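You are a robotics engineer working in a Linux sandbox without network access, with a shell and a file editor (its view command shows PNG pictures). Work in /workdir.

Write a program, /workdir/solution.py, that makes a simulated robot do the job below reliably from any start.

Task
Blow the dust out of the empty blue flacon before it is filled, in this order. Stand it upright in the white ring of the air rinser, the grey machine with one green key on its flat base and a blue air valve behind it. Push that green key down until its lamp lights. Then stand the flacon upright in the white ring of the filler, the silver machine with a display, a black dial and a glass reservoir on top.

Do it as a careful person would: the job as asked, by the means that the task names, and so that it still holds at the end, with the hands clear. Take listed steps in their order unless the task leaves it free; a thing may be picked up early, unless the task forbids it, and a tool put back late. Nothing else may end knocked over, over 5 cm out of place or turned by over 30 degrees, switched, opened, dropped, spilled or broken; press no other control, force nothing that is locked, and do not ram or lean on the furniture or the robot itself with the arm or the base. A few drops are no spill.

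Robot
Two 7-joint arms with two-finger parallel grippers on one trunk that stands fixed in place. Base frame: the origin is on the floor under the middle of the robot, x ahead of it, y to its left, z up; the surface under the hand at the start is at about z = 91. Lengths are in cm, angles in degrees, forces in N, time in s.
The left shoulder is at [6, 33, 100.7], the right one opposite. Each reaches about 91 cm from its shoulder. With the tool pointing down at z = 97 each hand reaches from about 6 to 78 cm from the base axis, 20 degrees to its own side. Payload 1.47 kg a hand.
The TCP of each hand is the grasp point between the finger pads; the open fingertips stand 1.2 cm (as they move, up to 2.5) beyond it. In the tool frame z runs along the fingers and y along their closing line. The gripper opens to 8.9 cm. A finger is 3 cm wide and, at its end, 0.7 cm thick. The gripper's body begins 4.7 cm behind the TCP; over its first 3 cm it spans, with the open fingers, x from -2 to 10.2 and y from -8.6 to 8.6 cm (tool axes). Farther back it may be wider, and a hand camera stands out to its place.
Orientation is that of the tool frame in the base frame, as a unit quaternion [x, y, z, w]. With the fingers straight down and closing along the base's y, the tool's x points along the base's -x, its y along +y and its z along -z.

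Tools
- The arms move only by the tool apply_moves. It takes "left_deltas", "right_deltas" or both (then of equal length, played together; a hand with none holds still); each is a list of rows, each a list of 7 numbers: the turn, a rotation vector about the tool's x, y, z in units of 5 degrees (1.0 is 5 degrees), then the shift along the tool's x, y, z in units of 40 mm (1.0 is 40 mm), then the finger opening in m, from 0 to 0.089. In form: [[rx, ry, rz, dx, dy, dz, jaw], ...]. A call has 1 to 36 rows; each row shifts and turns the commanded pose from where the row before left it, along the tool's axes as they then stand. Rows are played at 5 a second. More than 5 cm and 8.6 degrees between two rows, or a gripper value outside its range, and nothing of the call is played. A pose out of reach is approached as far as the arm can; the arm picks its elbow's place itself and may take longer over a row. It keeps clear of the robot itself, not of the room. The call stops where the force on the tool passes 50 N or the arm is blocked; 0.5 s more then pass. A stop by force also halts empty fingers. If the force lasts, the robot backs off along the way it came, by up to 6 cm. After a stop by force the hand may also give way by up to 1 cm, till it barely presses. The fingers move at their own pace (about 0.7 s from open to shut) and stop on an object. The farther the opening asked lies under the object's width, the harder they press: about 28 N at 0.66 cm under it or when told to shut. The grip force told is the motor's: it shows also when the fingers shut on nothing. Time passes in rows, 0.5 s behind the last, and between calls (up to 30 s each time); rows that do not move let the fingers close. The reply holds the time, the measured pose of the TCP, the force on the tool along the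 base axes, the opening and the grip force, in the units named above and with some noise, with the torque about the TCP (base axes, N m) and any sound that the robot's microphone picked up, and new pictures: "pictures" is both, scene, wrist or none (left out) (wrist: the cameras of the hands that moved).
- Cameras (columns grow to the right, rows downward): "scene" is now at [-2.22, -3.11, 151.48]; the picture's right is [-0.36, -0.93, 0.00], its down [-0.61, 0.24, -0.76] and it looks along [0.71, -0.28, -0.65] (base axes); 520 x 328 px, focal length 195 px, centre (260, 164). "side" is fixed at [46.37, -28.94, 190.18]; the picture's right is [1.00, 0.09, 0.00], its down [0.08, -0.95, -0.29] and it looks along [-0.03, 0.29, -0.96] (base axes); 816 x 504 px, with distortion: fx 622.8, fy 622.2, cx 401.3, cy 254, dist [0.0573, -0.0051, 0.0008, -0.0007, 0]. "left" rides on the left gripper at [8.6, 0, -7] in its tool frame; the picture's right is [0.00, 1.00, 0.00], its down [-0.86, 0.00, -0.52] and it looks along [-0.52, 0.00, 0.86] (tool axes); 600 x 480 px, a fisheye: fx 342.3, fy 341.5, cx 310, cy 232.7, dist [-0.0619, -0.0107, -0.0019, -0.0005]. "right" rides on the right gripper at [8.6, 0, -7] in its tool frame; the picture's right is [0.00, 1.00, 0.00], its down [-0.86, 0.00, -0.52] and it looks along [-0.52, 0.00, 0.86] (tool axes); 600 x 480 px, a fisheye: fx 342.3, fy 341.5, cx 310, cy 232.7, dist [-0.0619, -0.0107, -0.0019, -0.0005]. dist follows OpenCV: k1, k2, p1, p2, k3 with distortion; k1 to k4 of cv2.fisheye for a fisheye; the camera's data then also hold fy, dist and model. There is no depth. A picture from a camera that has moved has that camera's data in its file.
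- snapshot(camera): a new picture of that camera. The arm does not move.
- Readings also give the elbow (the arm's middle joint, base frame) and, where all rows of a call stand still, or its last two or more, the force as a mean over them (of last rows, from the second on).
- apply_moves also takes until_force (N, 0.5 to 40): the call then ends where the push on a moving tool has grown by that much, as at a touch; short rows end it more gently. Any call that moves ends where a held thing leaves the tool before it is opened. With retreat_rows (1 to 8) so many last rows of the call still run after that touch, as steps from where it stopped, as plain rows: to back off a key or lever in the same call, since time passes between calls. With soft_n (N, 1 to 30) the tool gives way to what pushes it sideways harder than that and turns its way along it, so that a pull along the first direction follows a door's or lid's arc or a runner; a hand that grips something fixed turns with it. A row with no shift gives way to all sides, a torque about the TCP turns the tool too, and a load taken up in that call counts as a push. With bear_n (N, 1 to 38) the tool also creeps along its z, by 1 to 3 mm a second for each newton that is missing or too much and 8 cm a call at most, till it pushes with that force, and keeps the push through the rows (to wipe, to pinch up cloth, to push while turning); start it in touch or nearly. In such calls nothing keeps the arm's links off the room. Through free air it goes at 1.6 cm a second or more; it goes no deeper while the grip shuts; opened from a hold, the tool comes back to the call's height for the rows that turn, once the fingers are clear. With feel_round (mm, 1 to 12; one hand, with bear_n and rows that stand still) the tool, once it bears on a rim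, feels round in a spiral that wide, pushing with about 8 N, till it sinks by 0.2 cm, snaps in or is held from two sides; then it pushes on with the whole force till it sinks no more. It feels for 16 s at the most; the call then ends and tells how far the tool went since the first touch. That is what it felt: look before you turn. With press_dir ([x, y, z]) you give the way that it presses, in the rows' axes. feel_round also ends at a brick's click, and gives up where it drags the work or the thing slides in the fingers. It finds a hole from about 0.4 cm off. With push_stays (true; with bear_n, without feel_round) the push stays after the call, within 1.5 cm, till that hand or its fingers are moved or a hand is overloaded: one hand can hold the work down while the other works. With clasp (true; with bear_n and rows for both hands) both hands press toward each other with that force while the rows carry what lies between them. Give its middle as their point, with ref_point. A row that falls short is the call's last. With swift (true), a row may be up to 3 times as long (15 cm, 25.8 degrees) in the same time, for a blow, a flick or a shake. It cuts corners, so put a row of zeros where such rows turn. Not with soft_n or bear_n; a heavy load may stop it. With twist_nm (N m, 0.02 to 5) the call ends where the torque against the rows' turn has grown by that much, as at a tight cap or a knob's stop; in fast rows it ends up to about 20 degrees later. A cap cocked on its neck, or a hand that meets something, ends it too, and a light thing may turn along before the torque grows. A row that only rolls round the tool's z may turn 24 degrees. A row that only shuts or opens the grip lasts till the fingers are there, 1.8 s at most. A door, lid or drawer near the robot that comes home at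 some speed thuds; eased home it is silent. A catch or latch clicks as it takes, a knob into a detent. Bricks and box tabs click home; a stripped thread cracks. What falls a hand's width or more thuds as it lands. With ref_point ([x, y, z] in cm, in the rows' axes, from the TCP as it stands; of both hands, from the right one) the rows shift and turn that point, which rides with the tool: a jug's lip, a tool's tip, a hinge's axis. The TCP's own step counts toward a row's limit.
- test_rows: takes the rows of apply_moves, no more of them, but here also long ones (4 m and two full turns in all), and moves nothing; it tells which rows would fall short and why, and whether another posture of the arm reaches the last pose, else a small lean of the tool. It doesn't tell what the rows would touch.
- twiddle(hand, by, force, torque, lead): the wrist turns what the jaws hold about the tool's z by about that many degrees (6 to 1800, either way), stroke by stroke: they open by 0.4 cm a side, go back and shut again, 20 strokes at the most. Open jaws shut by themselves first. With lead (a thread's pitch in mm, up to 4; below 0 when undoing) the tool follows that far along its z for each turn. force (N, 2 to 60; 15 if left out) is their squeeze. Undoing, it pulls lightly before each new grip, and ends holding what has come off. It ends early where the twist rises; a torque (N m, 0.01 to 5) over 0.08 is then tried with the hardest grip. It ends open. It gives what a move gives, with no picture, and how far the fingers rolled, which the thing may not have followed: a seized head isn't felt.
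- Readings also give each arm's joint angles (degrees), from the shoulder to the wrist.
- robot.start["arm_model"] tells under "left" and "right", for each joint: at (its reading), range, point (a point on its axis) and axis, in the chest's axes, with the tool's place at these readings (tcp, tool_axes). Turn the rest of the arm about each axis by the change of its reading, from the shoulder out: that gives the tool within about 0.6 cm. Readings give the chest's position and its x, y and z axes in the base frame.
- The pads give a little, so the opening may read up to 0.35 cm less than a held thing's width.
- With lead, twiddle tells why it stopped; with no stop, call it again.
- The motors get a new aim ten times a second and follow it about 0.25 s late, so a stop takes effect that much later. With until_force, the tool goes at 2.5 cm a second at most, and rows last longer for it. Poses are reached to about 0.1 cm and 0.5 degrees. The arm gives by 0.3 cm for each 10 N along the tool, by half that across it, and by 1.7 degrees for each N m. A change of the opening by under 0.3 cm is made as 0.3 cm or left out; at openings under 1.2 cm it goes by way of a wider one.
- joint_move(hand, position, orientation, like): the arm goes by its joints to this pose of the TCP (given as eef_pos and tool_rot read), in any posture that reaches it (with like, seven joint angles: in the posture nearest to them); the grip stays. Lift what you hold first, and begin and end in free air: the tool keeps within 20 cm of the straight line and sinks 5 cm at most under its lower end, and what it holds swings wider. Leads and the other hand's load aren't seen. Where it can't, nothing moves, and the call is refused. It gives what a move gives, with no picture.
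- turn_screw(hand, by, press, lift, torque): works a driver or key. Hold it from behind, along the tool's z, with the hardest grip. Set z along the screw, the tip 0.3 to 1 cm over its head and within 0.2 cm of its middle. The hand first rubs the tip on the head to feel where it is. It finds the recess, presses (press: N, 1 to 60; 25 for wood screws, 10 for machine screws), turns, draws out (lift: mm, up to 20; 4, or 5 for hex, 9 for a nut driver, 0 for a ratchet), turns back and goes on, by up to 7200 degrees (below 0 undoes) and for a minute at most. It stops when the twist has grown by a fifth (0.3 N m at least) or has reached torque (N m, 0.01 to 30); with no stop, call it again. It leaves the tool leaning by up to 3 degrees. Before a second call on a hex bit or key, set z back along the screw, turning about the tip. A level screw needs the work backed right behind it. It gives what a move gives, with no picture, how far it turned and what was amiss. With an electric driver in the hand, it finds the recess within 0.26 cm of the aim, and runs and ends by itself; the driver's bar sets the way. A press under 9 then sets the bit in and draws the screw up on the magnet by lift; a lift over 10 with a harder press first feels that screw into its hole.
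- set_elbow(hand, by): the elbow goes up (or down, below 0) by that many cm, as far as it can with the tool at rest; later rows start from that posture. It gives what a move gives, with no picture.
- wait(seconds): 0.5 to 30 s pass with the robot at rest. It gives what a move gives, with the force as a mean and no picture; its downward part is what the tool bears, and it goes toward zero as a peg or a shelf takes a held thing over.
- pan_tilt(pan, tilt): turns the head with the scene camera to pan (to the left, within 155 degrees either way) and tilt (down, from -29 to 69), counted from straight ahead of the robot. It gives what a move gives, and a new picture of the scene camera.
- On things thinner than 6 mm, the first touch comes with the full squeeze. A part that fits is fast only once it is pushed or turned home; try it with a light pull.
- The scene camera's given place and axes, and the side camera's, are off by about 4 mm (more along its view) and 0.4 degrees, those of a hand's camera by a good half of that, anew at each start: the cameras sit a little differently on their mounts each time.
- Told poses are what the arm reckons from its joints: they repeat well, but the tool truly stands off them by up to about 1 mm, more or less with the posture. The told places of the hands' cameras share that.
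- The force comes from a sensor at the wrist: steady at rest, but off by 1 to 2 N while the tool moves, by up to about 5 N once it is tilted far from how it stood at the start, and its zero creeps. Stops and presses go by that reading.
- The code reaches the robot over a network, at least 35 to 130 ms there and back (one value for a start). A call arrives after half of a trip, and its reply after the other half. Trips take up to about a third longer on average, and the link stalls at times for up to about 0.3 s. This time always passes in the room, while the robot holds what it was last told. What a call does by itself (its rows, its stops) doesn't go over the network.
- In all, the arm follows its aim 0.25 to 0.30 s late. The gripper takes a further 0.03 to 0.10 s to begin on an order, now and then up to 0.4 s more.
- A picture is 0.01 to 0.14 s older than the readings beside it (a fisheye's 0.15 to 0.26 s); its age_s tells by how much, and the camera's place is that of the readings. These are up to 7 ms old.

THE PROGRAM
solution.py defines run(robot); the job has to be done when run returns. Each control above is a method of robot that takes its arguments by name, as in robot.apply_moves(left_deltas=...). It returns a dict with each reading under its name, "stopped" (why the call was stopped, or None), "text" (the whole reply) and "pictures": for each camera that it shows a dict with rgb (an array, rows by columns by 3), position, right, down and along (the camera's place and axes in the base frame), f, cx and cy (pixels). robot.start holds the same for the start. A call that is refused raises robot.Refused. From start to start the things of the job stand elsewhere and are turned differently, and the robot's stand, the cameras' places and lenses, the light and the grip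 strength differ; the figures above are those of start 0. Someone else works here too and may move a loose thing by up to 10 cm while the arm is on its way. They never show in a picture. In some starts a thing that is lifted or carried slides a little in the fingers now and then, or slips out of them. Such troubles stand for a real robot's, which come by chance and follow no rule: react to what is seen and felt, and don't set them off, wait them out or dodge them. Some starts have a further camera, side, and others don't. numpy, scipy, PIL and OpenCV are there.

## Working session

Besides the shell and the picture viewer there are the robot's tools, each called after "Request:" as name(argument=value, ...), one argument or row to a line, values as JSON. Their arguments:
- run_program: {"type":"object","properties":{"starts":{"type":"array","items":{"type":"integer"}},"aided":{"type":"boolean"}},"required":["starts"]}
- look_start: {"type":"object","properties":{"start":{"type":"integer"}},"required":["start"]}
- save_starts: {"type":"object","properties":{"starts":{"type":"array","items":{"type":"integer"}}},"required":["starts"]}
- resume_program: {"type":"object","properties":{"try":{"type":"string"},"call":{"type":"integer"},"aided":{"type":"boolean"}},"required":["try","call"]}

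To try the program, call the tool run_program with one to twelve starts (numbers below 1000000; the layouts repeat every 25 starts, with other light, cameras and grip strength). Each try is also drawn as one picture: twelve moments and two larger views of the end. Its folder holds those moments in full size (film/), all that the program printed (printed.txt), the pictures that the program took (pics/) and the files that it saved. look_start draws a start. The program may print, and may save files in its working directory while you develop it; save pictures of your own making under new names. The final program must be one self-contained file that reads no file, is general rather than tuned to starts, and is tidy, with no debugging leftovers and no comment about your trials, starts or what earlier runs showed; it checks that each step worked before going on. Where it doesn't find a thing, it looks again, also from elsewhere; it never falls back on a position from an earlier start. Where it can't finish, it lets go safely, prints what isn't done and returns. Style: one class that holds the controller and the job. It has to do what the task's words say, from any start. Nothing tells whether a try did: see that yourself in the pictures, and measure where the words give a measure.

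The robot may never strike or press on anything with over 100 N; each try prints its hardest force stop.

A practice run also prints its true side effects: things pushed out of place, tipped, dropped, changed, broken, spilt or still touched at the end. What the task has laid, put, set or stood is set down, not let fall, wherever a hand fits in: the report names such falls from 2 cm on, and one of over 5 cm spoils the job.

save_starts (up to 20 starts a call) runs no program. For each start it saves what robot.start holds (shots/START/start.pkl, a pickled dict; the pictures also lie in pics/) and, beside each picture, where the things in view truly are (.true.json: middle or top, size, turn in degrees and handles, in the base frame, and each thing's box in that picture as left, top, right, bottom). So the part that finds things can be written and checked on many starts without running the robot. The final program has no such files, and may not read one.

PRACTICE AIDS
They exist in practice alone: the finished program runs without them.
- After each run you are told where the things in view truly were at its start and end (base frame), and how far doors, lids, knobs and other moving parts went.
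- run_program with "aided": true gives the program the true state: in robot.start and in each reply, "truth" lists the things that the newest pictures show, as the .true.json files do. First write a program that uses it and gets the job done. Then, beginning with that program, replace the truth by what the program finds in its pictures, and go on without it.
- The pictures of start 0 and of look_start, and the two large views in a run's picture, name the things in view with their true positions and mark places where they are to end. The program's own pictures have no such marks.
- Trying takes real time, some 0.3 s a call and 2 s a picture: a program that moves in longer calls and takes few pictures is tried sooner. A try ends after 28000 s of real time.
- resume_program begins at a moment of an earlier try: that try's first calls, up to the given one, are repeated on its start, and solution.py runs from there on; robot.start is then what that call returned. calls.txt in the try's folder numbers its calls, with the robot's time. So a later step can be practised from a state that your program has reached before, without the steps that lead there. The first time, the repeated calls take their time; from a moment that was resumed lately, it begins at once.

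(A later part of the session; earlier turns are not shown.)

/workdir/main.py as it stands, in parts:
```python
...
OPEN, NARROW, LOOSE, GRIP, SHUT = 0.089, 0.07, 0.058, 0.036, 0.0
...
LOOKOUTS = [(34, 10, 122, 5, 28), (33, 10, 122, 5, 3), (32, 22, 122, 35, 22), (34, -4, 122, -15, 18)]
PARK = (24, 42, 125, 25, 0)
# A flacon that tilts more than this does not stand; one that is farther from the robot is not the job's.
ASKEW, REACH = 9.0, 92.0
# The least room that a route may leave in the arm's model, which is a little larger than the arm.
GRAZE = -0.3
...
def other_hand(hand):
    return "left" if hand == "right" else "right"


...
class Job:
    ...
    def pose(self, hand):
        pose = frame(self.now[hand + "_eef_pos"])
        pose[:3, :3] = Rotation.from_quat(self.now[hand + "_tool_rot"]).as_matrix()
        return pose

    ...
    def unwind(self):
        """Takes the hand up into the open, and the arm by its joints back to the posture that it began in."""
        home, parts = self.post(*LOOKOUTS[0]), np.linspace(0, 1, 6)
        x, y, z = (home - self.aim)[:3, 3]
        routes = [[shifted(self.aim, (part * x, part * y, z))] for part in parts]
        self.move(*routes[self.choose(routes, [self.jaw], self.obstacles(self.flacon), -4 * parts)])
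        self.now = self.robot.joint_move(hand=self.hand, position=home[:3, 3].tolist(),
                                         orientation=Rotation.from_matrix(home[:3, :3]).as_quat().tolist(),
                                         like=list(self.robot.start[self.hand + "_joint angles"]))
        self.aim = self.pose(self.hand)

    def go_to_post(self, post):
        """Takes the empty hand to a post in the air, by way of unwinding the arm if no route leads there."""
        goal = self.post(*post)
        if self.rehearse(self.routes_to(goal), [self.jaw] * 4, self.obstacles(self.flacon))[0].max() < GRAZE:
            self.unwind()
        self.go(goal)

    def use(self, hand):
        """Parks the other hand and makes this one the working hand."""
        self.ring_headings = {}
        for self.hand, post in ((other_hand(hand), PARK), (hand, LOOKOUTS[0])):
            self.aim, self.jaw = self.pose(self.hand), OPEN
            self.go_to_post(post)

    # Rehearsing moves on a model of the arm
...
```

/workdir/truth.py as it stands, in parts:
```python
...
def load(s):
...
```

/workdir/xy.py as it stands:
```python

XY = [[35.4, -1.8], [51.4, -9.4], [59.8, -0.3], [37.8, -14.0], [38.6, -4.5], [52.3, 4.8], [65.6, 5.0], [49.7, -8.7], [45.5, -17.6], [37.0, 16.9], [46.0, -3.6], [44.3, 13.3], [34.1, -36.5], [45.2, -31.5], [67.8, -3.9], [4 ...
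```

```bash
cd /workdir; sed -n 520,1000p main.py
```

```text
        return np.argmin(np.where(room < GRAZE, np.inf, costs))

    def reluctance(self, headings):
        """The drawback of each heading for having led to setbacks."""
        return np.array([0.5 * sum(direction(heading) @ direction(tried) > 0.97 for tried in self.setbacks)
                         for heading in headings])

    # Seeing

    def look(self, camera=None):
        camera = camera or self.hand
        return develop(self.robot.snapshot(camera=camera)["pictures"][camera])

    def level(self, point, margin=1.0):
        """The height of the surface under a point, or of a base plate within the margin."""
        for name, machine in self.machines.items():
            x, y, _ = place(np.linalg.inv(machine), point)
            x0, x1, y0, y1 = SHAPES[name][0][:4]
            if x0 - margin < x < x1 + margin and y0 - margin < y < y1 + margin:
                return PLATE
        return COUNTER

    def nearest_machine(self, point):
        return min(self.machines, key=lambda name: np.linalg.norm(self.machines[name][:3, 3] - point))

    def ring_near(self, point, reach):
        """The floor of a ring within reach of the point, or None."""
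        seats = (machine[:3, 3] for machine in self.machines.values())
        return next((seat for seat in seats if np.linalg.norm((seat - point)[:2]) < reach), None)

    def fit_flacon(self, pictures, guesses):
        """The flacon's pose near one of the guesses, each a pose and its leeway, or None; in doubt, it stands."""
        fits = [(0.0, None)]
        for guess, leeway in guesses:
            seat = self.ring_near(guess[:3, 3], 2.0)
            rim = -np.inf if seat is None or tilt(guess) > 30 else seat[2] + RING_HEIGHT + 0.05
            pose, score = fit_outline(pictures, flacon_outline, flacon_edges, guess, (*leeway, 0), rim)
            core = place(pose, 1.2 * CIRCLE[::6] + np.linspace(1.5, 5.5, 5)[:, None, None] * UP)
            if score > 0.42 and all(np.mean(sample(picture, "blue", core) > 0.12) > 0.35 for picture in pictures):
                fits.append((score - 0.08 * (tilt(guess) > ASKEW), pose))
        return max(fits, key=lambda fit: fit[0])[1]

    def spot_flacon(self, pictures):
        """The pose of the flacon that stands or lies anywhere in these pictures, or None."""
        def middles(height):
            found = (patch for picture in pictures for patch in patches(picture, "blue", 0.17, height))
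            return [middle for middle, area in found if 5 < area < 50 and np.linalg.norm(middle[:2]) < REACH]

        def likeliest(middles, attitudes, count):
            guesses = [frame(middle, *attitude) @ frame(-3.5 * UP) for middle, attitude in product(middles, attitudes)]
            return sorted(guesses, key=lambda guess: -sum(blue_contrast(each, guess) for each in pictures))[:count]

        upright = [middle for level in (COUNTER, PLATE) for middle in middles(level + 3.5)
                   if self.level(middle) == level]
        low = [middle for height in (2.2, 3.2, 4.2, 5.2) for middle in middles(COUNTER + height)]
        standing = likeliest(upright, [(0, 0)], 3) + [frame(machine[:3, 3]) for machine in self.machines.values()]
        fallen = likeliest(low, product(range(0, 360, 20), (20, 45, 70, 90, 112)), 8)
        return self.fit_flacon(pictures, [(guess, (0.7, 0.7, 0.35, 0.06, 0.06)) for guess in standing]
                               + [(guess, (0.6, 0.6, 0.7, 0.15, 0.15)) for guess in fallen])

    def note_machines(self, picture):
        for seat in find_rings(picture):
            for name in SHAPES:
                if name not in self.machines and self.ring_near(seat, 15.0) is None:
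                    machine = find_machine(picture, name, seat)
                    if machine is not None:
                        self.machines[name] = machine

    def note_bystanders(self, picture):
        """Notes the green flacons on the counter; green that is seen against a base plate is a key."""
        for middle, area in patches(picture, "green", 0.12, COUNTER + 5.5):
            ray = middle - picture["position"]
            behind = middle + ray * (PLATE - middle[2]) / ray[2]
            if 2 < area < 30 and self.level(middle) == self.level(behind) == COUNTER:
                foot = middle - 5.5 * UP
                self.bystanders = [other for other in self.bystanders if np.linalg.norm(other - foot) > 4] + [foot]

    def survey(self):
        """Looks from one place after another until both machines and the flacon are found."""
        self.flacon = None
        for lookout in np.roll(LOOKOUTS, -(len(self.setbacks) // 2), axis=0):
            self.go_to_post(lookout)
            for camera in (self.hand, "scene"):
                picture = self.look(camera)
                if len(self.machines) < 2:
                    self.note_machines(picture)
                if len(self.machines) == 2:
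                    self.note_bystanders(picture)
                    self.views = [picture] if camera == self.hand else []
                    self.flacon = self.spot_flacon([picture])
                    if self.flacon is not None:
                        seat = self.ring_near(self.foot(), 3.0)
                        self.flacon = self.flacon if seat is None or tilt(self.flacon) > ASKEW else frame(seat)
                        return
        raise RuntimeError("the flacon is not in sight" if len(self.machines) == 2 else "a machine is not in sight")

    def hover(self, pose, earlier=()):
        """Looks for the flacon from a pose near it, and judges by these earlier pictures too."""
        self.go(pose)
        self.views = [*earlier, self.look()]
        self.flacon = self.spot_flacon(self.views)
        if self.flacon is None:
            raise RuntimeError("the flacon is not where it was")

    def look_round(self):
        """Looks at the flacon from another side as well, as a lean along the line of sight hardly shows."""
        headings, sight = range(-45, 46, 15), direction(bearing(self.foot() - self.aim[:3, 3]))
        looks = [[station(self.foot(), heading, *SIDE_VIEW)] for heading in headings]
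        drawbacks = self.reluctance(headings) + [4 * direction(heading) @ sight for heading in headings]
        self.hover(*looks[self.choose(looks, [OPEN], self.obstacles(), drawbacks)], self.views[-2:])

    def measure_ring(self, name, heading):
        self.go(station(self.machines[name][:3, 3], heading, *RING_VIEW))
        picture = self.look()
        pose = self.machines[name]
        for doubt in (0.6, 0.3):
            pose, score = fit_outline([picture], ring_outline, ring_edges, pose, (doubt, doubt, doubt, 0, 0, 0.06))
        if score < 0.45 or abs(pose[2, 3] - PLATE) > 1.2:
            del self.machines[name]
            raise RuntimeError(f"the {name}'s ring is not where it was seen")
        self.machines[name] = frame(pose[:3, 3], bearing(pose[:3, 0]))
        self.ring_headings[name] = heading

    def foot(self):
        """The place on the surface under the flacon's middle; in a ring, the ring's middle."""
        middle = place(self.flacon, MIDDLE * UP)
        seat = self.ring_near(middle, 0.9)
        return np.r_[(middle if seat is None else seat)[:2], self.level(middle)]

    def measure_standing(self):
        """Measures the flacon anew where it was last seen."""
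        guess = frame([*self.foot()[:2], self.flacon[2, 3]], self.heading())
        depth = 0.5 if self.ring_near(guess[:3, 3], 0.1) is None else 0.15
        self.flacon = self.fit_flacon([self.look()], [(guess, (depth, 0.4, 0.3, 0.03, 0.03))])
        if self.flacon is None:
            raise RuntimeError("the flacon is not where it was")

    def stands_in(self, name):
        """Whether a new picture, or the one after it, shows the flacon upright on the floor of the ring."""
        seated = frame(self.machines[name][:3, 3], self.heading())
        for _ in range(2):
            pose = self.fit_flacon([self.look()], [(seated, (0.1, 0.3, 0.3, 0.03, 0.02))])
            if pose is not None:
                off = place(pose, MIDDLE * UP) - place(seated, MIDDLE * UP)
                if np.linalg.norm(off[:2]) < 0.8 and off[2] < 0.45 and tilt(pose) < ASKEW / 2:
                    self.flacon = pose
                    return True
        return False

    def gripping(self):
        return self.jaw == GRIP and self.now[self.hand + "_opening"] > 100 * GRIP + 0.2

    def measure_hold(self):
        """Measures how the flacon sits in the fingers; looks that agree are averaged."""
        if not self.gripping():
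            raise RuntimeError("the flacon has left the fingers")
        picture = self.look()
        camera = camera_pose(picture)
        expected = camera @ self.holds[-1]
        slid = [expected @ frame(-slide * UP) for slide in (0.0, 0.7, 1.4, 2.1)]
        pose = self.fit_flacon([picture], [(guess, (0.35, 0.15, 0.35, 0.005, 0.05)) for guess in slid])
        if pose is None or tilt(pose) > ASKEW / 2:
            swings = [self.aim @ frame((0, 0, 0), 0, angle) @ np.linalg.inv(self.aim) for angle in range(-30, 31, 15)]
            guesses = [(swing @ guess, (0.5, 0.15, 0.5, 0.005, 0.12)) for swing in swings for guess in slid[::2]]
            pose = self.fit_flacon([picture], guesses)
        if pose is None:
            raise RuntimeError("the flacon is not seen in the fingers")
        forward, _, upward = np.abs(place(np.linalg.inv(expected), pose[:3, 3]))
        self.holds = (self.holds if upward < 0.12 and forward < 0.3 else []) + [np.linalg.inv(camera) @ pose]
        self.flacon = camera @ np.mean(self.holds, 0)

    def pitch(self):
        """How far the flacon leans away from the hand."""
        return np.degrees(np.arcsin(self.flacon[:3, 2] @ direction(self.heading())))

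    def check_hold(self):
        self.measure_hold()
        if self.aim[2, 3] - self.flacon[2, 3] > self.grip_height + 1.1 or abs(self.pitch()) > ASKEW:
            raise RuntimeError("the flacon has slid in the fingers")

    # Handling the flacon

    def waypoints(self, foot, name):
        """The flat places that the flacon passes over from foot to the ring, at the height of the plate."""
        machine = self.machines[name]
        x, y, _ = place(np.linalg.inv(machine), foot)
        return place(machine, [(x, y, 0), (min(x, -LANE), y, 0), (-LANE, 0, 0), (-PORCH, 0, 0), (0, 0, 0)])

    def plan(self, name):
        """The way up to the flacon, the opening and heading for the grasp, and the heading at the ring."""
        foot, measured = self.foot(), name in self.ring_headings
        way, opening = (FROM_ABOVE, OPEN) if self.ring_near(foot, 4.0) is None else (FROM_AHEAD, NARROW)
        start, lane, front, _, seat = self.waypoints(foot, name)
        facing = bearing(self.machines[name][:3, 0])
        at_ring = [self.ring_headings[name]] if measured else facing + np.arange(-30, 31, 10)
        options = [(pick, put) for pick in range(-90, 91, 10) for put in at_ring]

        def route(pick, put):
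            view = [] if measured else [(station(seat, put, *RING_VIEW), OPEN)]
            lead = (station(foot + lane - start, pick, *way[0]), OPEN)
            reach = [(station(foot, pick, *stop), opening) for stop in way]
            carry = [(station(spot, heading, 0, CARRY_HEIGHT), 0.044)
                     for spot, heading in ((start, pick), (lane, pick), (front, put))]
            leave = [(station(seat, put, *stop), LOOSE) for stop in ((0, PASS_HEIGHTS[name]), (0, 0), (9, 0.5))]
            return zip(*view, lead, *reach, *carry, *leave)

        routes, openings = zip(*(route(*option) for option in options))
        best = self.choose(routes, openings[0], self.obstacles(), self.reluctance(pick for pick, _ in options))
        return (way, opening, *options[best])

    def close_in(self, name):
        """Hovers before the flacon till it stands where it is expected; gives the rest of the way and the opening."""
        for _ in range(6):
            if tilt(self.flacon) > ASKEW:
                self.set_upright()
                continue
            if name not in self.ring_headings:
                self.measure_ring(name, self.plan(name)[-1])
            foot = self.foot()
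            way, opening, pick, _ = self.plan(name)
            self.hover(station(foot, pick, *way[0]))
            if tilt(self.flacon) < ASKEW and np.linalg.norm(self.foot() - foot) < 1.5:
                return way[1:], opening
        raise RuntimeError("the flacon does not stand where it is expected")

    def grasp(self, way, opening):
        """Comes up to the flacon in short steps, making sure after each that it is still there, and grips it."""
        self.jaw, self.seated = opening, None
        for stop in way:
            foot = self.foot()
            self.move(station(foot, self.heading(), *stop), step=1.0, until_force=8)
            self.measure_standing()
        if np.linalg.norm(self.foot() - foot) > 0.8:
            raise RuntimeError("the flacon is not between the fingers")
        self.set_jaw(GRIP)
        self.holds = [np.linalg.inv(camera_pose(self.look())) @ self.flacon]
        self.measure_hold()
        self.grip_height = self.aim[2, 3] - self.flacon[2, 3]

    def bring(self, foot, heading, **options):
        """Moves the held flacon's foot to a place and rights the flacon; False if the move was stopped."""
        grip = np.linalg.inv(self.aim) @ self.flacon
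        spare = LEAN - (180 - tilt(self.aim))
        righted = frame(foot, heading, -np.clip(self.pitch(), spare - 8, spare + 4))
        present = frame(self.flacon[:3, 3], self.heading())
        arrived = self.try_move(righted @ np.linalg.inv(present) @ self.aim, **options)
        self.flacon = self.aim @ grip
        return arrived

    def lower(self, level):
        """Lowers the held flacon until it bears on something, at most a little past this level."""
        self.try_move(shifted(self.aim, (level - 0.6 - self.flacon[2, 3]) * UP), step=0.15, until_force=4)

    def carry(self, name):
        """Carries the flacon low to just before the ring, checking the hold on the way."""
        pick, put = self.heading(), self.ring_headings[name]
        start, lane, front, porch, _ = self.waypoints(self.flacon[:3, 3], name)
        for spot, heading, height, step in ((start, pick, CARRY_HEIGHT, 0.7), (lane, pick, CARRY_HEIGHT, 1.3),
                                            (front, put, CARRY_HEIGHT, 1.5), (porch, put, PASS_HEIGHTS[name], 1.0)):
            for _ in range(3):
                off = np.abs(spot + height * UP - self.flacon[:3, 3])
                if max(off[:2]) < 0.6 and off[2] < 0.12:
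                    break
                if not self.bring(spot + height * UP, heading, step=step):
                    raise RuntimeError(f"the carry was stopped ({self.now['stopped']})")
                self.check_hold()

    def pass_to(self, over, heading):
        """Edges the held flacon toward a place, checking the hold after each step and setting the height first."""
        for _ in range(9):
            off = over - self.flacon[:3, 3]
            if np.linalg.norm(off) < 0.2:
                return
            step = off * UP if abs(off[2]) > 0.16 else off * min(1.0, 2.3 / np.linalg.norm(off))
            self.bring(np.r_[(self.flacon[:3, 3] + step)[:2], over[2]], heading, step=0.5, until_force=4)
            self.check_hold()
        raise RuntimeError("the flacon does not pass over the rim")

    def seat(self, name):
        """Passes the flacon over the rim and lowers it; where it bears on the rim, tries a little aside."""
        seat, heading = self.machines[name][:3, 3], self.ring_headings[name]
        for nudge in (0.0, 0.3, -0.3, 0.6, -0.6):
            self.pass_to(seat + nudge * direction(heading) + PASS_HEIGHTS[name] * UP, heading)
            self.lower(seat[2])
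            self.measure_hold()
            if self.flacon[2, 3] < seat[2] + 0.4 * RING_HEIGHT and tilt(self.flacon) < ASKEW:
                return
        raise RuntimeError(f"the flacon does not go into the {name}'s ring")

    def let_go(self, name):
        self.holds, self.seated = [], name
        self.set_jaw(LOOSE)
        self.move(shifted(self.aim, 0.5 * UP - 9 * direction(self.heading())), step=1.5)
        self.jaw = OPEN
        self.move(station(self.machines[name][:3, 3], self.heading(), *FROM_AHEAD[0]))

    def rescues(self):
        """Routes for a lying or leaning flacon, each with a drawback.

        The best stand it in the lane. The others lay it between the machines, where it is easier to take, if
        possible with its neck toward the hand's own side.
        """
        axis, middle = self.flacon[:3, 2], place(self.flacon, MIDDLE * UP)
        lane = self.waypoints(middle, self.nearest_machine(middle))[1]
        between = np.mean([place(machine, (-LANE - 3, 0, 0)) for machine in self.machines.values()], 0)

        def carried(spot, tool):
            flacon = tool @ np.linalg.inv(grasp) @ self.flacon
            angle = np.radians(tilt(flacon))
            height = PLATE + PASS_HEIGHTS["filler"] + MIDDLE * abs(np.cos(angle)) + 2.1 * np.sin(angle)
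            return shifted(tool, np.r_[spot[:2], height] - place(flacon, MIDDLE * UP))

        for heading, lean in product(bearing(axis) + np.arange(0, 360, 15), (-37, -20, 0, 20, 37, 53, 60)):
            askew = abs(axis @ direction(heading + 90))
            pitch = np.degrees(np.arctan2(axis @ direction(heading), axis[2]))
            if askew > 0.28:
                continue
            if 15 < lean + pitch < 76:
                upright = min(lean + pitch, 57)  # from a small remaining lean it rights itself
                grips, spots, righting = [MIDDLE], [lane, between], np.clip(upright - lean, -25, 25)
                ends = [(last, upright, 0.3 * (lean + pitch - upright)) for last in (-45, 0, 45)]
            else:
                grips, spots, righting = [MIDDLE, 2.0] if abs(pitch) > 45 else [], [between], 0
                flat = min(lean + pitch - np.copysign(90, pitch), 42)
                ends = [(SIDES[self.hand] * neck + 180 * (pitch < 0), flat, 10) for neck in (85, 130)]
                ends += [(heading, flat, 20)] if np.linalg.norm((middle - between)[:2]) > 6 else []
            for grip, spot, (last_heading, last_lean, drawback) in product(grips, spots, ends):
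                grasp = frame(place(self.flacon, grip * UP), heading, 180 - lean) @ frame(-1.5 * UP)
                hover = grasp @ frame(-8 * UP)
                lifted = frame(middle, heading, 180 - lean - righting)
                last = frame(middle, last_heading, 180 - last_lean)
                for lead, turn in product(halfways(self.aim, hover), halfways(lifted, last)):
                    route = [lead, hover, grasp, carried(middle, lifted), carried(lane, lifted),
                             carried(spot, lifted), carried(spot, turn), carried(spot, last)]
                    yield route + [shifted(route[-1], (COUNTER - PLATE - 1.2) * UP)], drawback + 10 * askew

    def set_upright(self):
        """Looks from two more sides at a flacon that does not stand, takes it and sets it down in the open."""
        self.look_round()
        self.look_round()
        sides = self.views[-2:]
        for _ in range(4):
            if tilt(self.flacon) < ASKEW:
                return
            expected, (routes, drawbacks) = self.flacon, zip(*self.rescues())
            best = self.choose(routes, [OPEN, OPEN, NARROW] + [0.044] * 6, self.obstacles(), np.array(drawbacks))
            _, hover, grasp, *carry, _ = routes[best]
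            self.hover(hover, sides)
            off = place(self.flacon, MIDDLE * UP) - place(expected, MIDDLE * UP)
            if np.linalg.norm(off) < 1.0 and self.flacon[:3, 2] @ expected[:3, 2] > np.cos(np.radians(8)):
                break
        else:
            raise RuntimeError("the fallen flacon is not seen clearly")
        self.jaw, self.seated = NARROW, None
        self.move(shifted(grasp, off), step=1.0, until_force=8)
        self.set_jaw(GRIP)
        if not self.gripping():
            raise RuntimeError("the flacon is not between the fingers")
        try:
            self.move(*carry[:2], step=0.7, until_force=10)
            self.move(*carry[2:], step=1.3)
        finally:
            self.try_move(shifted(self.aim, (COUNTER - PLATE - 2.2) * UP), step=0.15, until_force=4)
        self.get_clear()
        self.survey()

    def set_down(self):
        """Sets the held flacon down: on the spot if it is in a ring or over the open counter, else in the lane."""
        foot = self.flacon[:3, 3]
        name = self.nearest_machine(foot)
        start, lane, *_, seat = self.waypoints(foot, name)
        if np.linalg.norm(foot - seat) > 0.6:
            if self.level(foot, 2.5) == PLATE:
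                for spot in (start, lane):
                    self.bring(spot + PASS_HEIGHTS[name] * UP, self.heading(), step=0.7, until_force=10)
            self.bring(self.flacon[:3, 3], self.heading(), step=0.7)
        self.lower(self.level(self.flacon[:3, 3]))

    def get_clear(self):
        """Sets down what is held and takes the open hand up and away."""
        if self.holds and self.gripping():
            self.set_down()
        self.holds, self.flacon = [], None
        self.set_jaw(OPEN if self.ring_near(self.aim[:3, 3], 6.0) is None else max(self.jaw, NARROW))
        rise = max(PLATE + GRIP_HEIGHT + 9 - self.aim[2, 3], 0) * UP
        backs = [-back * direction(self.heading()) for back in (0, 5, 10)]
        routes = [[shifted(self.aim, back + 0.05 * rise), shifted(self.aim, back + rise)] for back in backs]
        room, _, _ = self.rehearse(routes, [self.jaw] * 2, self.obstacles())
        self.try_move(*routes[np.argmax(np.minimum(room, 0.6))], step=1.5, until_force=10)
        self.jaw = OPEN

    # The job

    def stand_in(self, name):
        """Stands the flacon in a ring; one that has fallen into it may lean on the rim, and is set in anew."""
        if self.flacon is None:
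            self.survey()
        approach = self.close_in(name)
        at_ring = np.linalg.norm(self.foot() - self.machines[name][:3, 3]) < 1.5
        if self.seated == name and at_ring and self.stands_in(name):
            return
        self.grasp(*approach)
        self.carry(name)
        self.seat(name)
        self.let_go(name)
        if not self.stands_in(name):
            raise RuntimeError(f"the flacon does not stand in the {name}'s ring")

    def blow(self):
        """Pushes the rinser's key with the shut fingers, from where the camera sees the flacon and the lamp."""
        rinser = self.machines["rinser"]

        def on_key(heading, up, back=0.0):
            top = np.r_[place(rinser, KEYS["rinser"])[:2], PLATE + KEY_HEIGHT]
            return frame(top + up * UP - back * direction(heading), heading, 142) @ frame([-1.5, 0, -2.5])

        headings = bearing(rinser[:3, 0]) + np.arange(15, 46, 10)
        self.set_jaw(SHUT)
        routes = [[on_key(heading, 5, 3), on_key(heading, 1)] for heading in headings]
        drawbacks = self.reluctance(headings) + 0.04 * headings  # turned farther, the fingers hide the flacon
        heading = headings[self.choose(routes, [SHUT] * 2, self.obstacles(self.flacon), drawbacks)]
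        self.go(on_key(heading, 5, 3))
        rinser = find_machine(self.look(), "rinser", rinser[:3, 3])
        if rinser is None:
            raise RuntimeError("the rinser's key is not where it was seen")
        if not self.stands_in("rinser"):
            raise RuntimeError("the flacon is no longer in the rinser's ring")
        self.move(on_key(heading, 0.8), step=1.5)
        dark = glow(self.look(), place(rinser, LAMP))
        for depth in (0.8, 1.2):
            self.try_move(on_key(heading, -depth), step=0.15, until_force=7)
            self.now = self.robot.wait(seconds=1.0)
            lit = glow(self.look(), place(rinser, LAMP)) > dark + 0.02
            if lit:
                break
        self.move(on_key(heading, 0.8), on_key(heading, 5, 3), step=1.5)
        if not lit:
            raise RuntimeError("the rinser's lamp did not light")
        if not self.stands_in("rinser"):
            raise RuntimeError("the flacon is no longer in the rinser's ring")
        self.blown, self.setbacks = True, []
        self.move(shifted(self.aim, 5 * UP - 3 * direction(heading)))
        self.set_jaw(OPEN)

    def run(self):
        """Does the steps in order; after a setback, it gets clear, looks anew and takes up the step that is due."""
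        for _ in range(ATTEMPTS):
            try:
                if self.hand != self.wanted_hand:
                    self.use(self.wanted_hand)
                if not self.blown:
                    self.stand_in("rinser")
                    self.blow()
                self.stand_in("filler")
                self.go_to_post(LOOKOUTS[0])
                print("Done: the flacon is blown out and stands in the filler's ring.")
                return
            except (RuntimeError, ValueError, self.robot.Refused) as setback:
                print(f"Setback: {setback}.")
                self.setbacks.append(self.heading())
                self.get_clear()
        if not self.blown:
            print("Not done: the flacon is not blown out.")
        print("Not done: the flacon is not confirmed to stand in the filler's ring.")


def run(robot):
    Job(robot).run()
```

```bash
cd /workdir; cat > t70.py <<'EOF'
import pickle,glob,numpy as np
rows=[]
for f in glob.glob('shots/*/start.pkl'):
    s=pickle.load(open(f,'rb')); n=int(f.split('/')[1])
    rows.append((n%25,n,np.round(s['left_joint angles']),np.round(s['left_eef_pos']),np.round(s['right_joint angles']),np.round(s['right_eef_pos'])))
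for r in sorted(rows,key=lambda r:r[:2]): print(r[0],r[1],*[x.astype(int).tolist() for x in r[2:]])
print(s['arm_model']['right']['range'], s['arm_model']['left']['range'])
EOF
python t70.py; ls runs | tail -5; cat build.sh
```

```text
0 0 [44, -23, -10, 100, -4, 103, -147] [35, 18, 120] [38, -11, 4, 73, 1, 118, -137] [30, -10, 129]
0 100 [58, -29, -20, 99, -10, 108, -143] [33, 20, 122] [48, -12, -12, 86, -2, 106, -144] [37, -12, 122]
1 1 [53, -20, -16, 96, -6, 104, -144] [36, 16, 121] [74, -24, -29, 86, -12, 114, -139] [34, -19, 126]
1 101 [61, -14, -23, 82, -6, 111, -143] [37, 14, 125] [71, -25, -28, 94, -12, 108, -138] [35, -17, 122]
2 2 [44, -23, -12, 94, -5, 108, -148] [34, 19, 123] [42, -11, -5, 91, -1, 100, -143] [38, -10, 119]
2 102 [50, -21, -7, 79, -3, 122, -138] [28, 16, 130] [45, -10, -8, 84, -2, 106, -144] [38, -11, 123]
3 3 [79, -21, -33, 80, -13, 118, -138] [35, 18, 127] [45, -10, 0, 76, 0, 114, -134] [31, -7, 127]
3 103 [43, -18, -2, 80, 0, 118, -139] [29, 13, 128] [40, -11, 4, 80, 1, 111, -135] [31, -7, 126]
4 4 [45, -17, -3, 79, -1, 118, -138] [29, 13, 129] [48, -12, -12, 86, -2, 106, -144] [37, -12, 122]
4 104 [55, -26, -10, 85, -5, 121, -137] [26, 18, 129] [62, -15, -23, 87, -6, 107, -142] [37, -14, 123]
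5 5 [48, -20, -6, 80, -2, 121, -139] [28, 16, 129] [39, -15, 4, 85, 1, 110, -137] [31, -9, 124]
5 105 [68, -28, -26, 96, -12, 109, -139] [34, 20, 123] [46, -11, -9, 90, -2, 101, -143] [38, -10, 120]
6 6 [72, -32, -28, 99, -15, 110, -137] [33, 21, 122] [36, -9, 2, 89, 0, 100, -143] [38, -8, 119]
6 106 [73, -28, -28, 89, -14, 115, -138] [33, 21, 126] [56, -16, -18, 94, -5, 101, -142] [37, -12, 120]
7 7 [46, -12, -11, 81, -2, 111, -146] [36, 14, 125] [72, -30, -27, 96, -14, 111, -138] [33, -20, 123]
7 107 [44, -14, -1, 76, 0, 118, -138] [30, 12, 129] [71, -33, -26, 97, -15, 112, -138] [33, -22, 123]
8 8 [56, -21, -10, 82, -4, 118, -136] [28, 15, 128] [66, -21, -25, 94, -9, 105, -140] [36, -15, 121]
8 108 [62, -22, -22, 94, -9, 107, -142] [35, 17, 122] [43, -11, -6, 87, -1, 104, -144] [38, -11, 121]
9 9 [70, -34, -26, 102, -15, 108, -137] [33, 21, 121] [38, -10, 5, 72, 1, 118, -137] [31, -10, 129]
9 109 [73, -30, -28, 97, -14, 110, -137] [34, 20, 122] [39, -10, 4, 72, 1, 118, -137] [31, -9, 129]
10 10 [46, -17, -4, 77, -1, 120, -138] [29, 14, 129] [60, -19, -21, 97, -7, 100, -141] [37, -13, 119]
10 110 [73, -27, -28, 89, -14, 115, -138] [34, 20, 125] [45, -19, -2, 85, -1, 114, -138] [30, -12, 126]
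11 11 [56, -25, -19, 94, -8, 110, -144] [34, 20, 124] [39, -12, 5, 79, 1, 112, -136] [31, -8, 126]
11 111 [62, -21, -23, 94, -8, 105, -141] [36, 16, 122] [40, -15, 2, 81, 0, 114, -138] [30, -10, 127]
12 12 [54, -14, -16, 89, -4, 104, -142] [37, 12, 121] [84, -29, -43, 92, -20, 109, -142] [40, -23, 121]
12 112 [67, -17, -26, 90, -8, 106, -140] [37, 14, 122] [46, -21, -12, 98, -4, 103, -146] [36, -16, 120]
13 13 [59, -24, -20, 101, -8, 102, -142] [36, 16, 119] [66, -26, -25, 101, -11, 102, -139] [35, -17, 119]
13 113 [52, -15, -14, 98, -3, 96, -141] [38, 11, 117] [65, -22, -24, 99, -9, 101, -139] [36, -15, 119]
14 14 [59, -22, -20, 100, -8, 101, -142] [36, 16, 119] [60, -19, -21, 98, -7, 100, -141] [37, -14, 119]
14 114 [60, -15, -21, 86, -6, 108, -142] [37, 14, 123] [55, -14, -17, 89, -4, 105, -142] [37, -13, 122]
15 15 [50, -23, -7, 84, -3, 119, -138] [28, 16, 128] [43, -14, 1, 80, 0, 113, -136] [31, -9, 126]
15 115 [55, -32, -18, 99, -10, 111, -145] [32, 23, 123] [56, -15, -18, 90, -5, 105, -142] [37, -13, 122]
16 16 [57, -32, -10, 92, -6, 120, -135] [25, 20, 127] [43, -14, 5, 98, 1, 96, -133] [32, -4, 117]
16 116 [58, -34, -20, 106, -11, 105, -142] [33, 22, 120] [41, -12, 4, 83, 1, 110, -135] [31, -7, 124]
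17 17 [70, -27, -27, 97, -12, 107, -138] [35, 18, 122] [65, -19, -25, 90, -8, 108, -141] [36, -15, 123]
18 18 [52, -18, -16, 92, -5, 105, -144] [36, 15, 122] [41, -16, 1, 84, 0, 112, -138] [30, -10, 126]
19 19 [83, -25, -44, 90, -18, 108, -144] [41, 22, 122] [41, -11, 4, 81, 1, 110, -135] [31, -7, 125]
20 20 [55, -23, -18, 99, -7, 102, -143] [36, 16, 120] [38, -16, 4, 83, 1, 113, -138] [30, -10, 126]
21 21 [55, -27, -18, 101, -8, 104, -143] [34, 19, 120] [45, -11, -9, 84, -2, 107, -144] [37, -12, 123]
22 22 [80, -28, -32, 87, -16, 116, -135] [34, 20, 126] [46, -12, -9, 90, -2, 102, -143] [38, -11, 120]
23 23 [68, -30, -26, 102, -13, 105, -138] [34, 19, 120] [46, -18, -3, 82, -1, 116, -138] [29, -13, 127]
24 24 [58, -17, -20, 86, -6, 110, -143] [36, 16, 124] [64, -18, -24, 86, -8, 111, -142] [36, -16, 125]
24 49 [47, -15, -13, 81, -4, 114, -147] [36, 16, 126] [-47, -23, 4, 90, 2, 113, 137] [28, -52, 126]
24 74 [51, -19, -8, 78, -3, 121, -138] [28, 15, 130] [65, -23, -25, 96, -10, 105, -140] [36, -16, 121]
24 99 [38, -13, 3, 75, 1, 118, -139] [30, 11, 129] [49, -11, -12, 84, -2, 107, -144] [37, -12, 123]
24 124 [56, -21, -19, 89, -7, 111, -144] [35, 18, 125] [62, -15, -22, 86, -6, 107, -142] [37, -13, 123]
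[[-175.0, 175.0], [-116.0, 118.0], [-175.0, 175.0], [-3.0, 181.0], [-175.0, 175.0], [-95.0, 178.0], [-175.0, 175.0]] [[-175.0, 175.0], [-116.0, 118.0], [-175.0, 175.0], [-3.0, 181.0], [-175.0, 175.0], [-95.0, 178.0], [-175.0, 175.0]]
030_start49
030_start50
030_start53
030_start55
033_start49
#!/bin/sh
cd /workdir; (cat main.py xy.py; echo "SCEN = ${1:-{\}}"; cat wrap.py) > solution.py; python -c "import solution"
```

```bash
cd /workdir; python - <<'EOF'
s=open('main.py').read()
s=s.replace('''PARK = (24, 42, 125, 25, 0)
''','''PARK = (24, 42, 125, 25, 0)
# The joint angles of either arm at the first lookout that leave it the most freedom over the counter.
READY = [45, -31, 5, 111, -20, 84, -124]
''')
s=s.replace('''        """Takes the hand up into the open, and the arm by its joints back to the posture that it began in."""''','''        """Takes the hand up into the open, and the arm by its joints into the ready posture."""''')
s=s.replace('''        self.now = self.robot.joint_move(hand=self.hand, position=home[:3, 3].tolist(),
                                         orientation=Rotation.from_matrix(home[:3, :3]).as_quat().tolist(),
                                         like=list(self.robot.start[self.hand + "_joint angles"]))
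''','''        self.now = self.robot.joint_move(hand=self.hand, position=home[:3, 3].tolist(), like=READY,
                                         orientation=Rotation.from_matrix(home[:3, :3]).as_quat().tolist())
''')
s=s.replace('''        """Parks the other hand and makes this one the working hand."""
        self.ring_headings = {}
        for self.hand, post in ((other_hand(hand), PARK), (hand, LOOKOUTS[0])):
            self.aim, self.jaw = self.pose(self.hand), OPEN
            self.go_to_post(post)
''','''        """Parks the other hand and makes this one the working hand, in a posture near the ready one."""
        self.ring_headings = {}
        for self.hand, post in ((other_hand(hand), PARK), (hand, LOOKOUTS[0])):
            self.aim, self.jaw = self.pose(self.hand), OPEN
            self.go_to_post(post)
        if np.abs(np.subtract(self.now[hand + "_joint angles"], READY)).max() > 60:
            self.unwind()
''')
open('main.py','w').write(s)
EOF
diff main_v9.py main.py; cp main.py main_v10.py; cp main.py solution.py; python -c "import solution"; cat runs/033_start49/printed.txt | head -30
```

```text
68a69,70
> # The joint angles of either arm at the first lookout that leave it the most freedom over the counter.
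> READY = [45, -31, 5, 111, -20, 84, -124]
399c401
<         """Takes the hand up into the open, and the arm by its joints back to the posture that it began in."""
---
>         """Takes the hand up into the open, and the arm by its joints into the ready posture."""
404,406c406,407
<         self.now = self.robot.joint_move(hand=self.hand, position=home[:3, 3].tolist(),
<                                          orientation=Rotation.from_matrix(home[:3, :3]).as_quat().tolist(),
<                                          like=list(self.robot.start[self.hand + "_joint angles"]))
---
>         self.now = self.robot.joint_move(hand=self.hand, position=home[:3, 3].tolist(), like=READY,
>                                          orientation=Rotation.from_matrix(home[:3, :3]).as_quat().tolist())
417c418
<         """Parks the other hand and makes this one the working hand."""
---
>         """Parks the other hand and makes this one the working hand, in a posture near the ready one."""
421a423,424
>         if np.abs(np.subtract(self.now[hand + "_joint angles"], READY)).max() > 60:
>             self.unwind()
cartesian right [-106, -90, 3, 103, 79, 148, 155] [14, -4, 105] 8.9
jm None right [45, -31, 6, 111, -19, 83, -124] [-1, -40, 128] 15.1
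park right [38, -47, -21, 98, -19, 125, -143] [-7, -45, 124] 18.4
jm None right [19, -43, -17, 100, -13, 121, -155] [-8, -39, 125] 19.5
back right [24, -34, 18, 112, -9, 80, -133] [-5, -36, 127] 22.8
cartesian left [42, -31, 8, 111, -18, 83, -126] [-2, 39, 128] 29.3
jm None left [45, -31, 6, 111, -20, 83, -124] [-2, 40, 128] 30.2
```

Request:
run_program(
  starts=[49],
)

```text
start 49: the program ran to its end; ended at 129 s after 92 calls; force stops 0; side effects: none; picture: runs/034_start49/film.png
truly, at the start (base frame, cm): flacon middle [66.6, -8.3, 94.9], turned 77.0 degrees; air rinser nest top [62.0, 18.0, 93.0], turned -90.0 degrees; blow key of the air rinser middle [56.5, 11.4, 93.4], slid to -0.0 (shut 0.0, open 0.3); filler nest top [62.0, -23.0, 93.0], turned -90.0 degrees; polishing cloth middle [42.7, 34.3, 91.1], its own corners [[51.0, 25.4, 91.1], [51.5, 42.1, 91.2], [34.8, 42.8, 91.1], [34.3, 26.1, 91.2]], 100% lying open; pump switch of the vacuum tester middle [47.5, -68.5, 94.2], turned to -0.0 degrees (shut 0.0, open 50.0); power switch of the flacon filler middle [61.6, -41.0, 105.9], turned to -0.0 degrees (shut 0.0, open 50.0); spray head middle [59.5, -54.0, 99.4], turned 90.0 degrees; air valve of the air rinser middle [75.8, 18.0, 113.5], turned to 90.0 degrees (shut 0.0, open 90.0); fill key of the flacon filler middle [58.6, -40.5, 95.8], slid to -0.0 (shut 0.0, open 0.3); flacon middle [59.5, -54.0, 94.9], turned 90.0 degrees
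truly, at the end (base frame, cm): flacon middle [62.1, -23.0, 96.9], turned 79.0 degrees; air rinser nest top [62.0, 18.0, 93.0], turned -90.0 degrees; blow key of the air rinser middle [56.5, 11.4, 93.4], slid to -0.0 (shut 0.0, open 0.3); filler nest top [62.0, -23.0, 93.0], turned -90.0 degrees; polishing cloth middle [42.7, 34.3, 91.1], its own corners [[51.0, 25.4, 91.1], [51.5, 42.1, 91.2], [34.8, 42.8, 91.1], [34.3, 26.1, 91.2]], 100% lying open; dose dial of the flacon filler middle [57.9, -32.8, 97.2], turned to 0.0 degrees (shut 0.0, open 120.0); power switch of the flacon filler middle [61.6, -41.0, 105.9], turned to -0.0 degrees (shut 0.0, open 50.0)
truly, parts that move: blow key of the air rinser slides from 0 (shut) to 3 (open) mm: -0 at the start, -0 to 3 on the way, -0 at the end; pump switch of the vacuum tester turns from 0 (shut) to 50 (open) degrees: -0 at the start, -0 to -0 on the way, -0 at the end; power switch of the flacon filler turns from 0 (shut) to 50 (open) degrees: -0 at the start, -0 to -0 on the way, -0 at the end; air valve of the air rinser turns from 0 (shut) to 90 (open) degrees: 90 at the start, 90 to 90 on the way, 90 at the end; fill key of the flacon filler slides from 0 (shut) to 3 (open) mm: -0 at the start, -0 to -0 on the way, -0 at the end; dose dial of the flacon filler turns from 0 (shut) to 120 (open) degrees: 0 at the start, 0 to 0 on the way, 0 at the end; top left bottling bench drawer slides from 0 (shut) to 475 (open) mm: 0 at the start, 0 to 0 on the way, 0 at the end; second left bottling bench drawer slides from 0 (shut) to 475 (open) mm: 0 at the start, 0 to 0 on the way, 0 at the end
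Done: the flacon is blown out and stands in the filler's ring.
```

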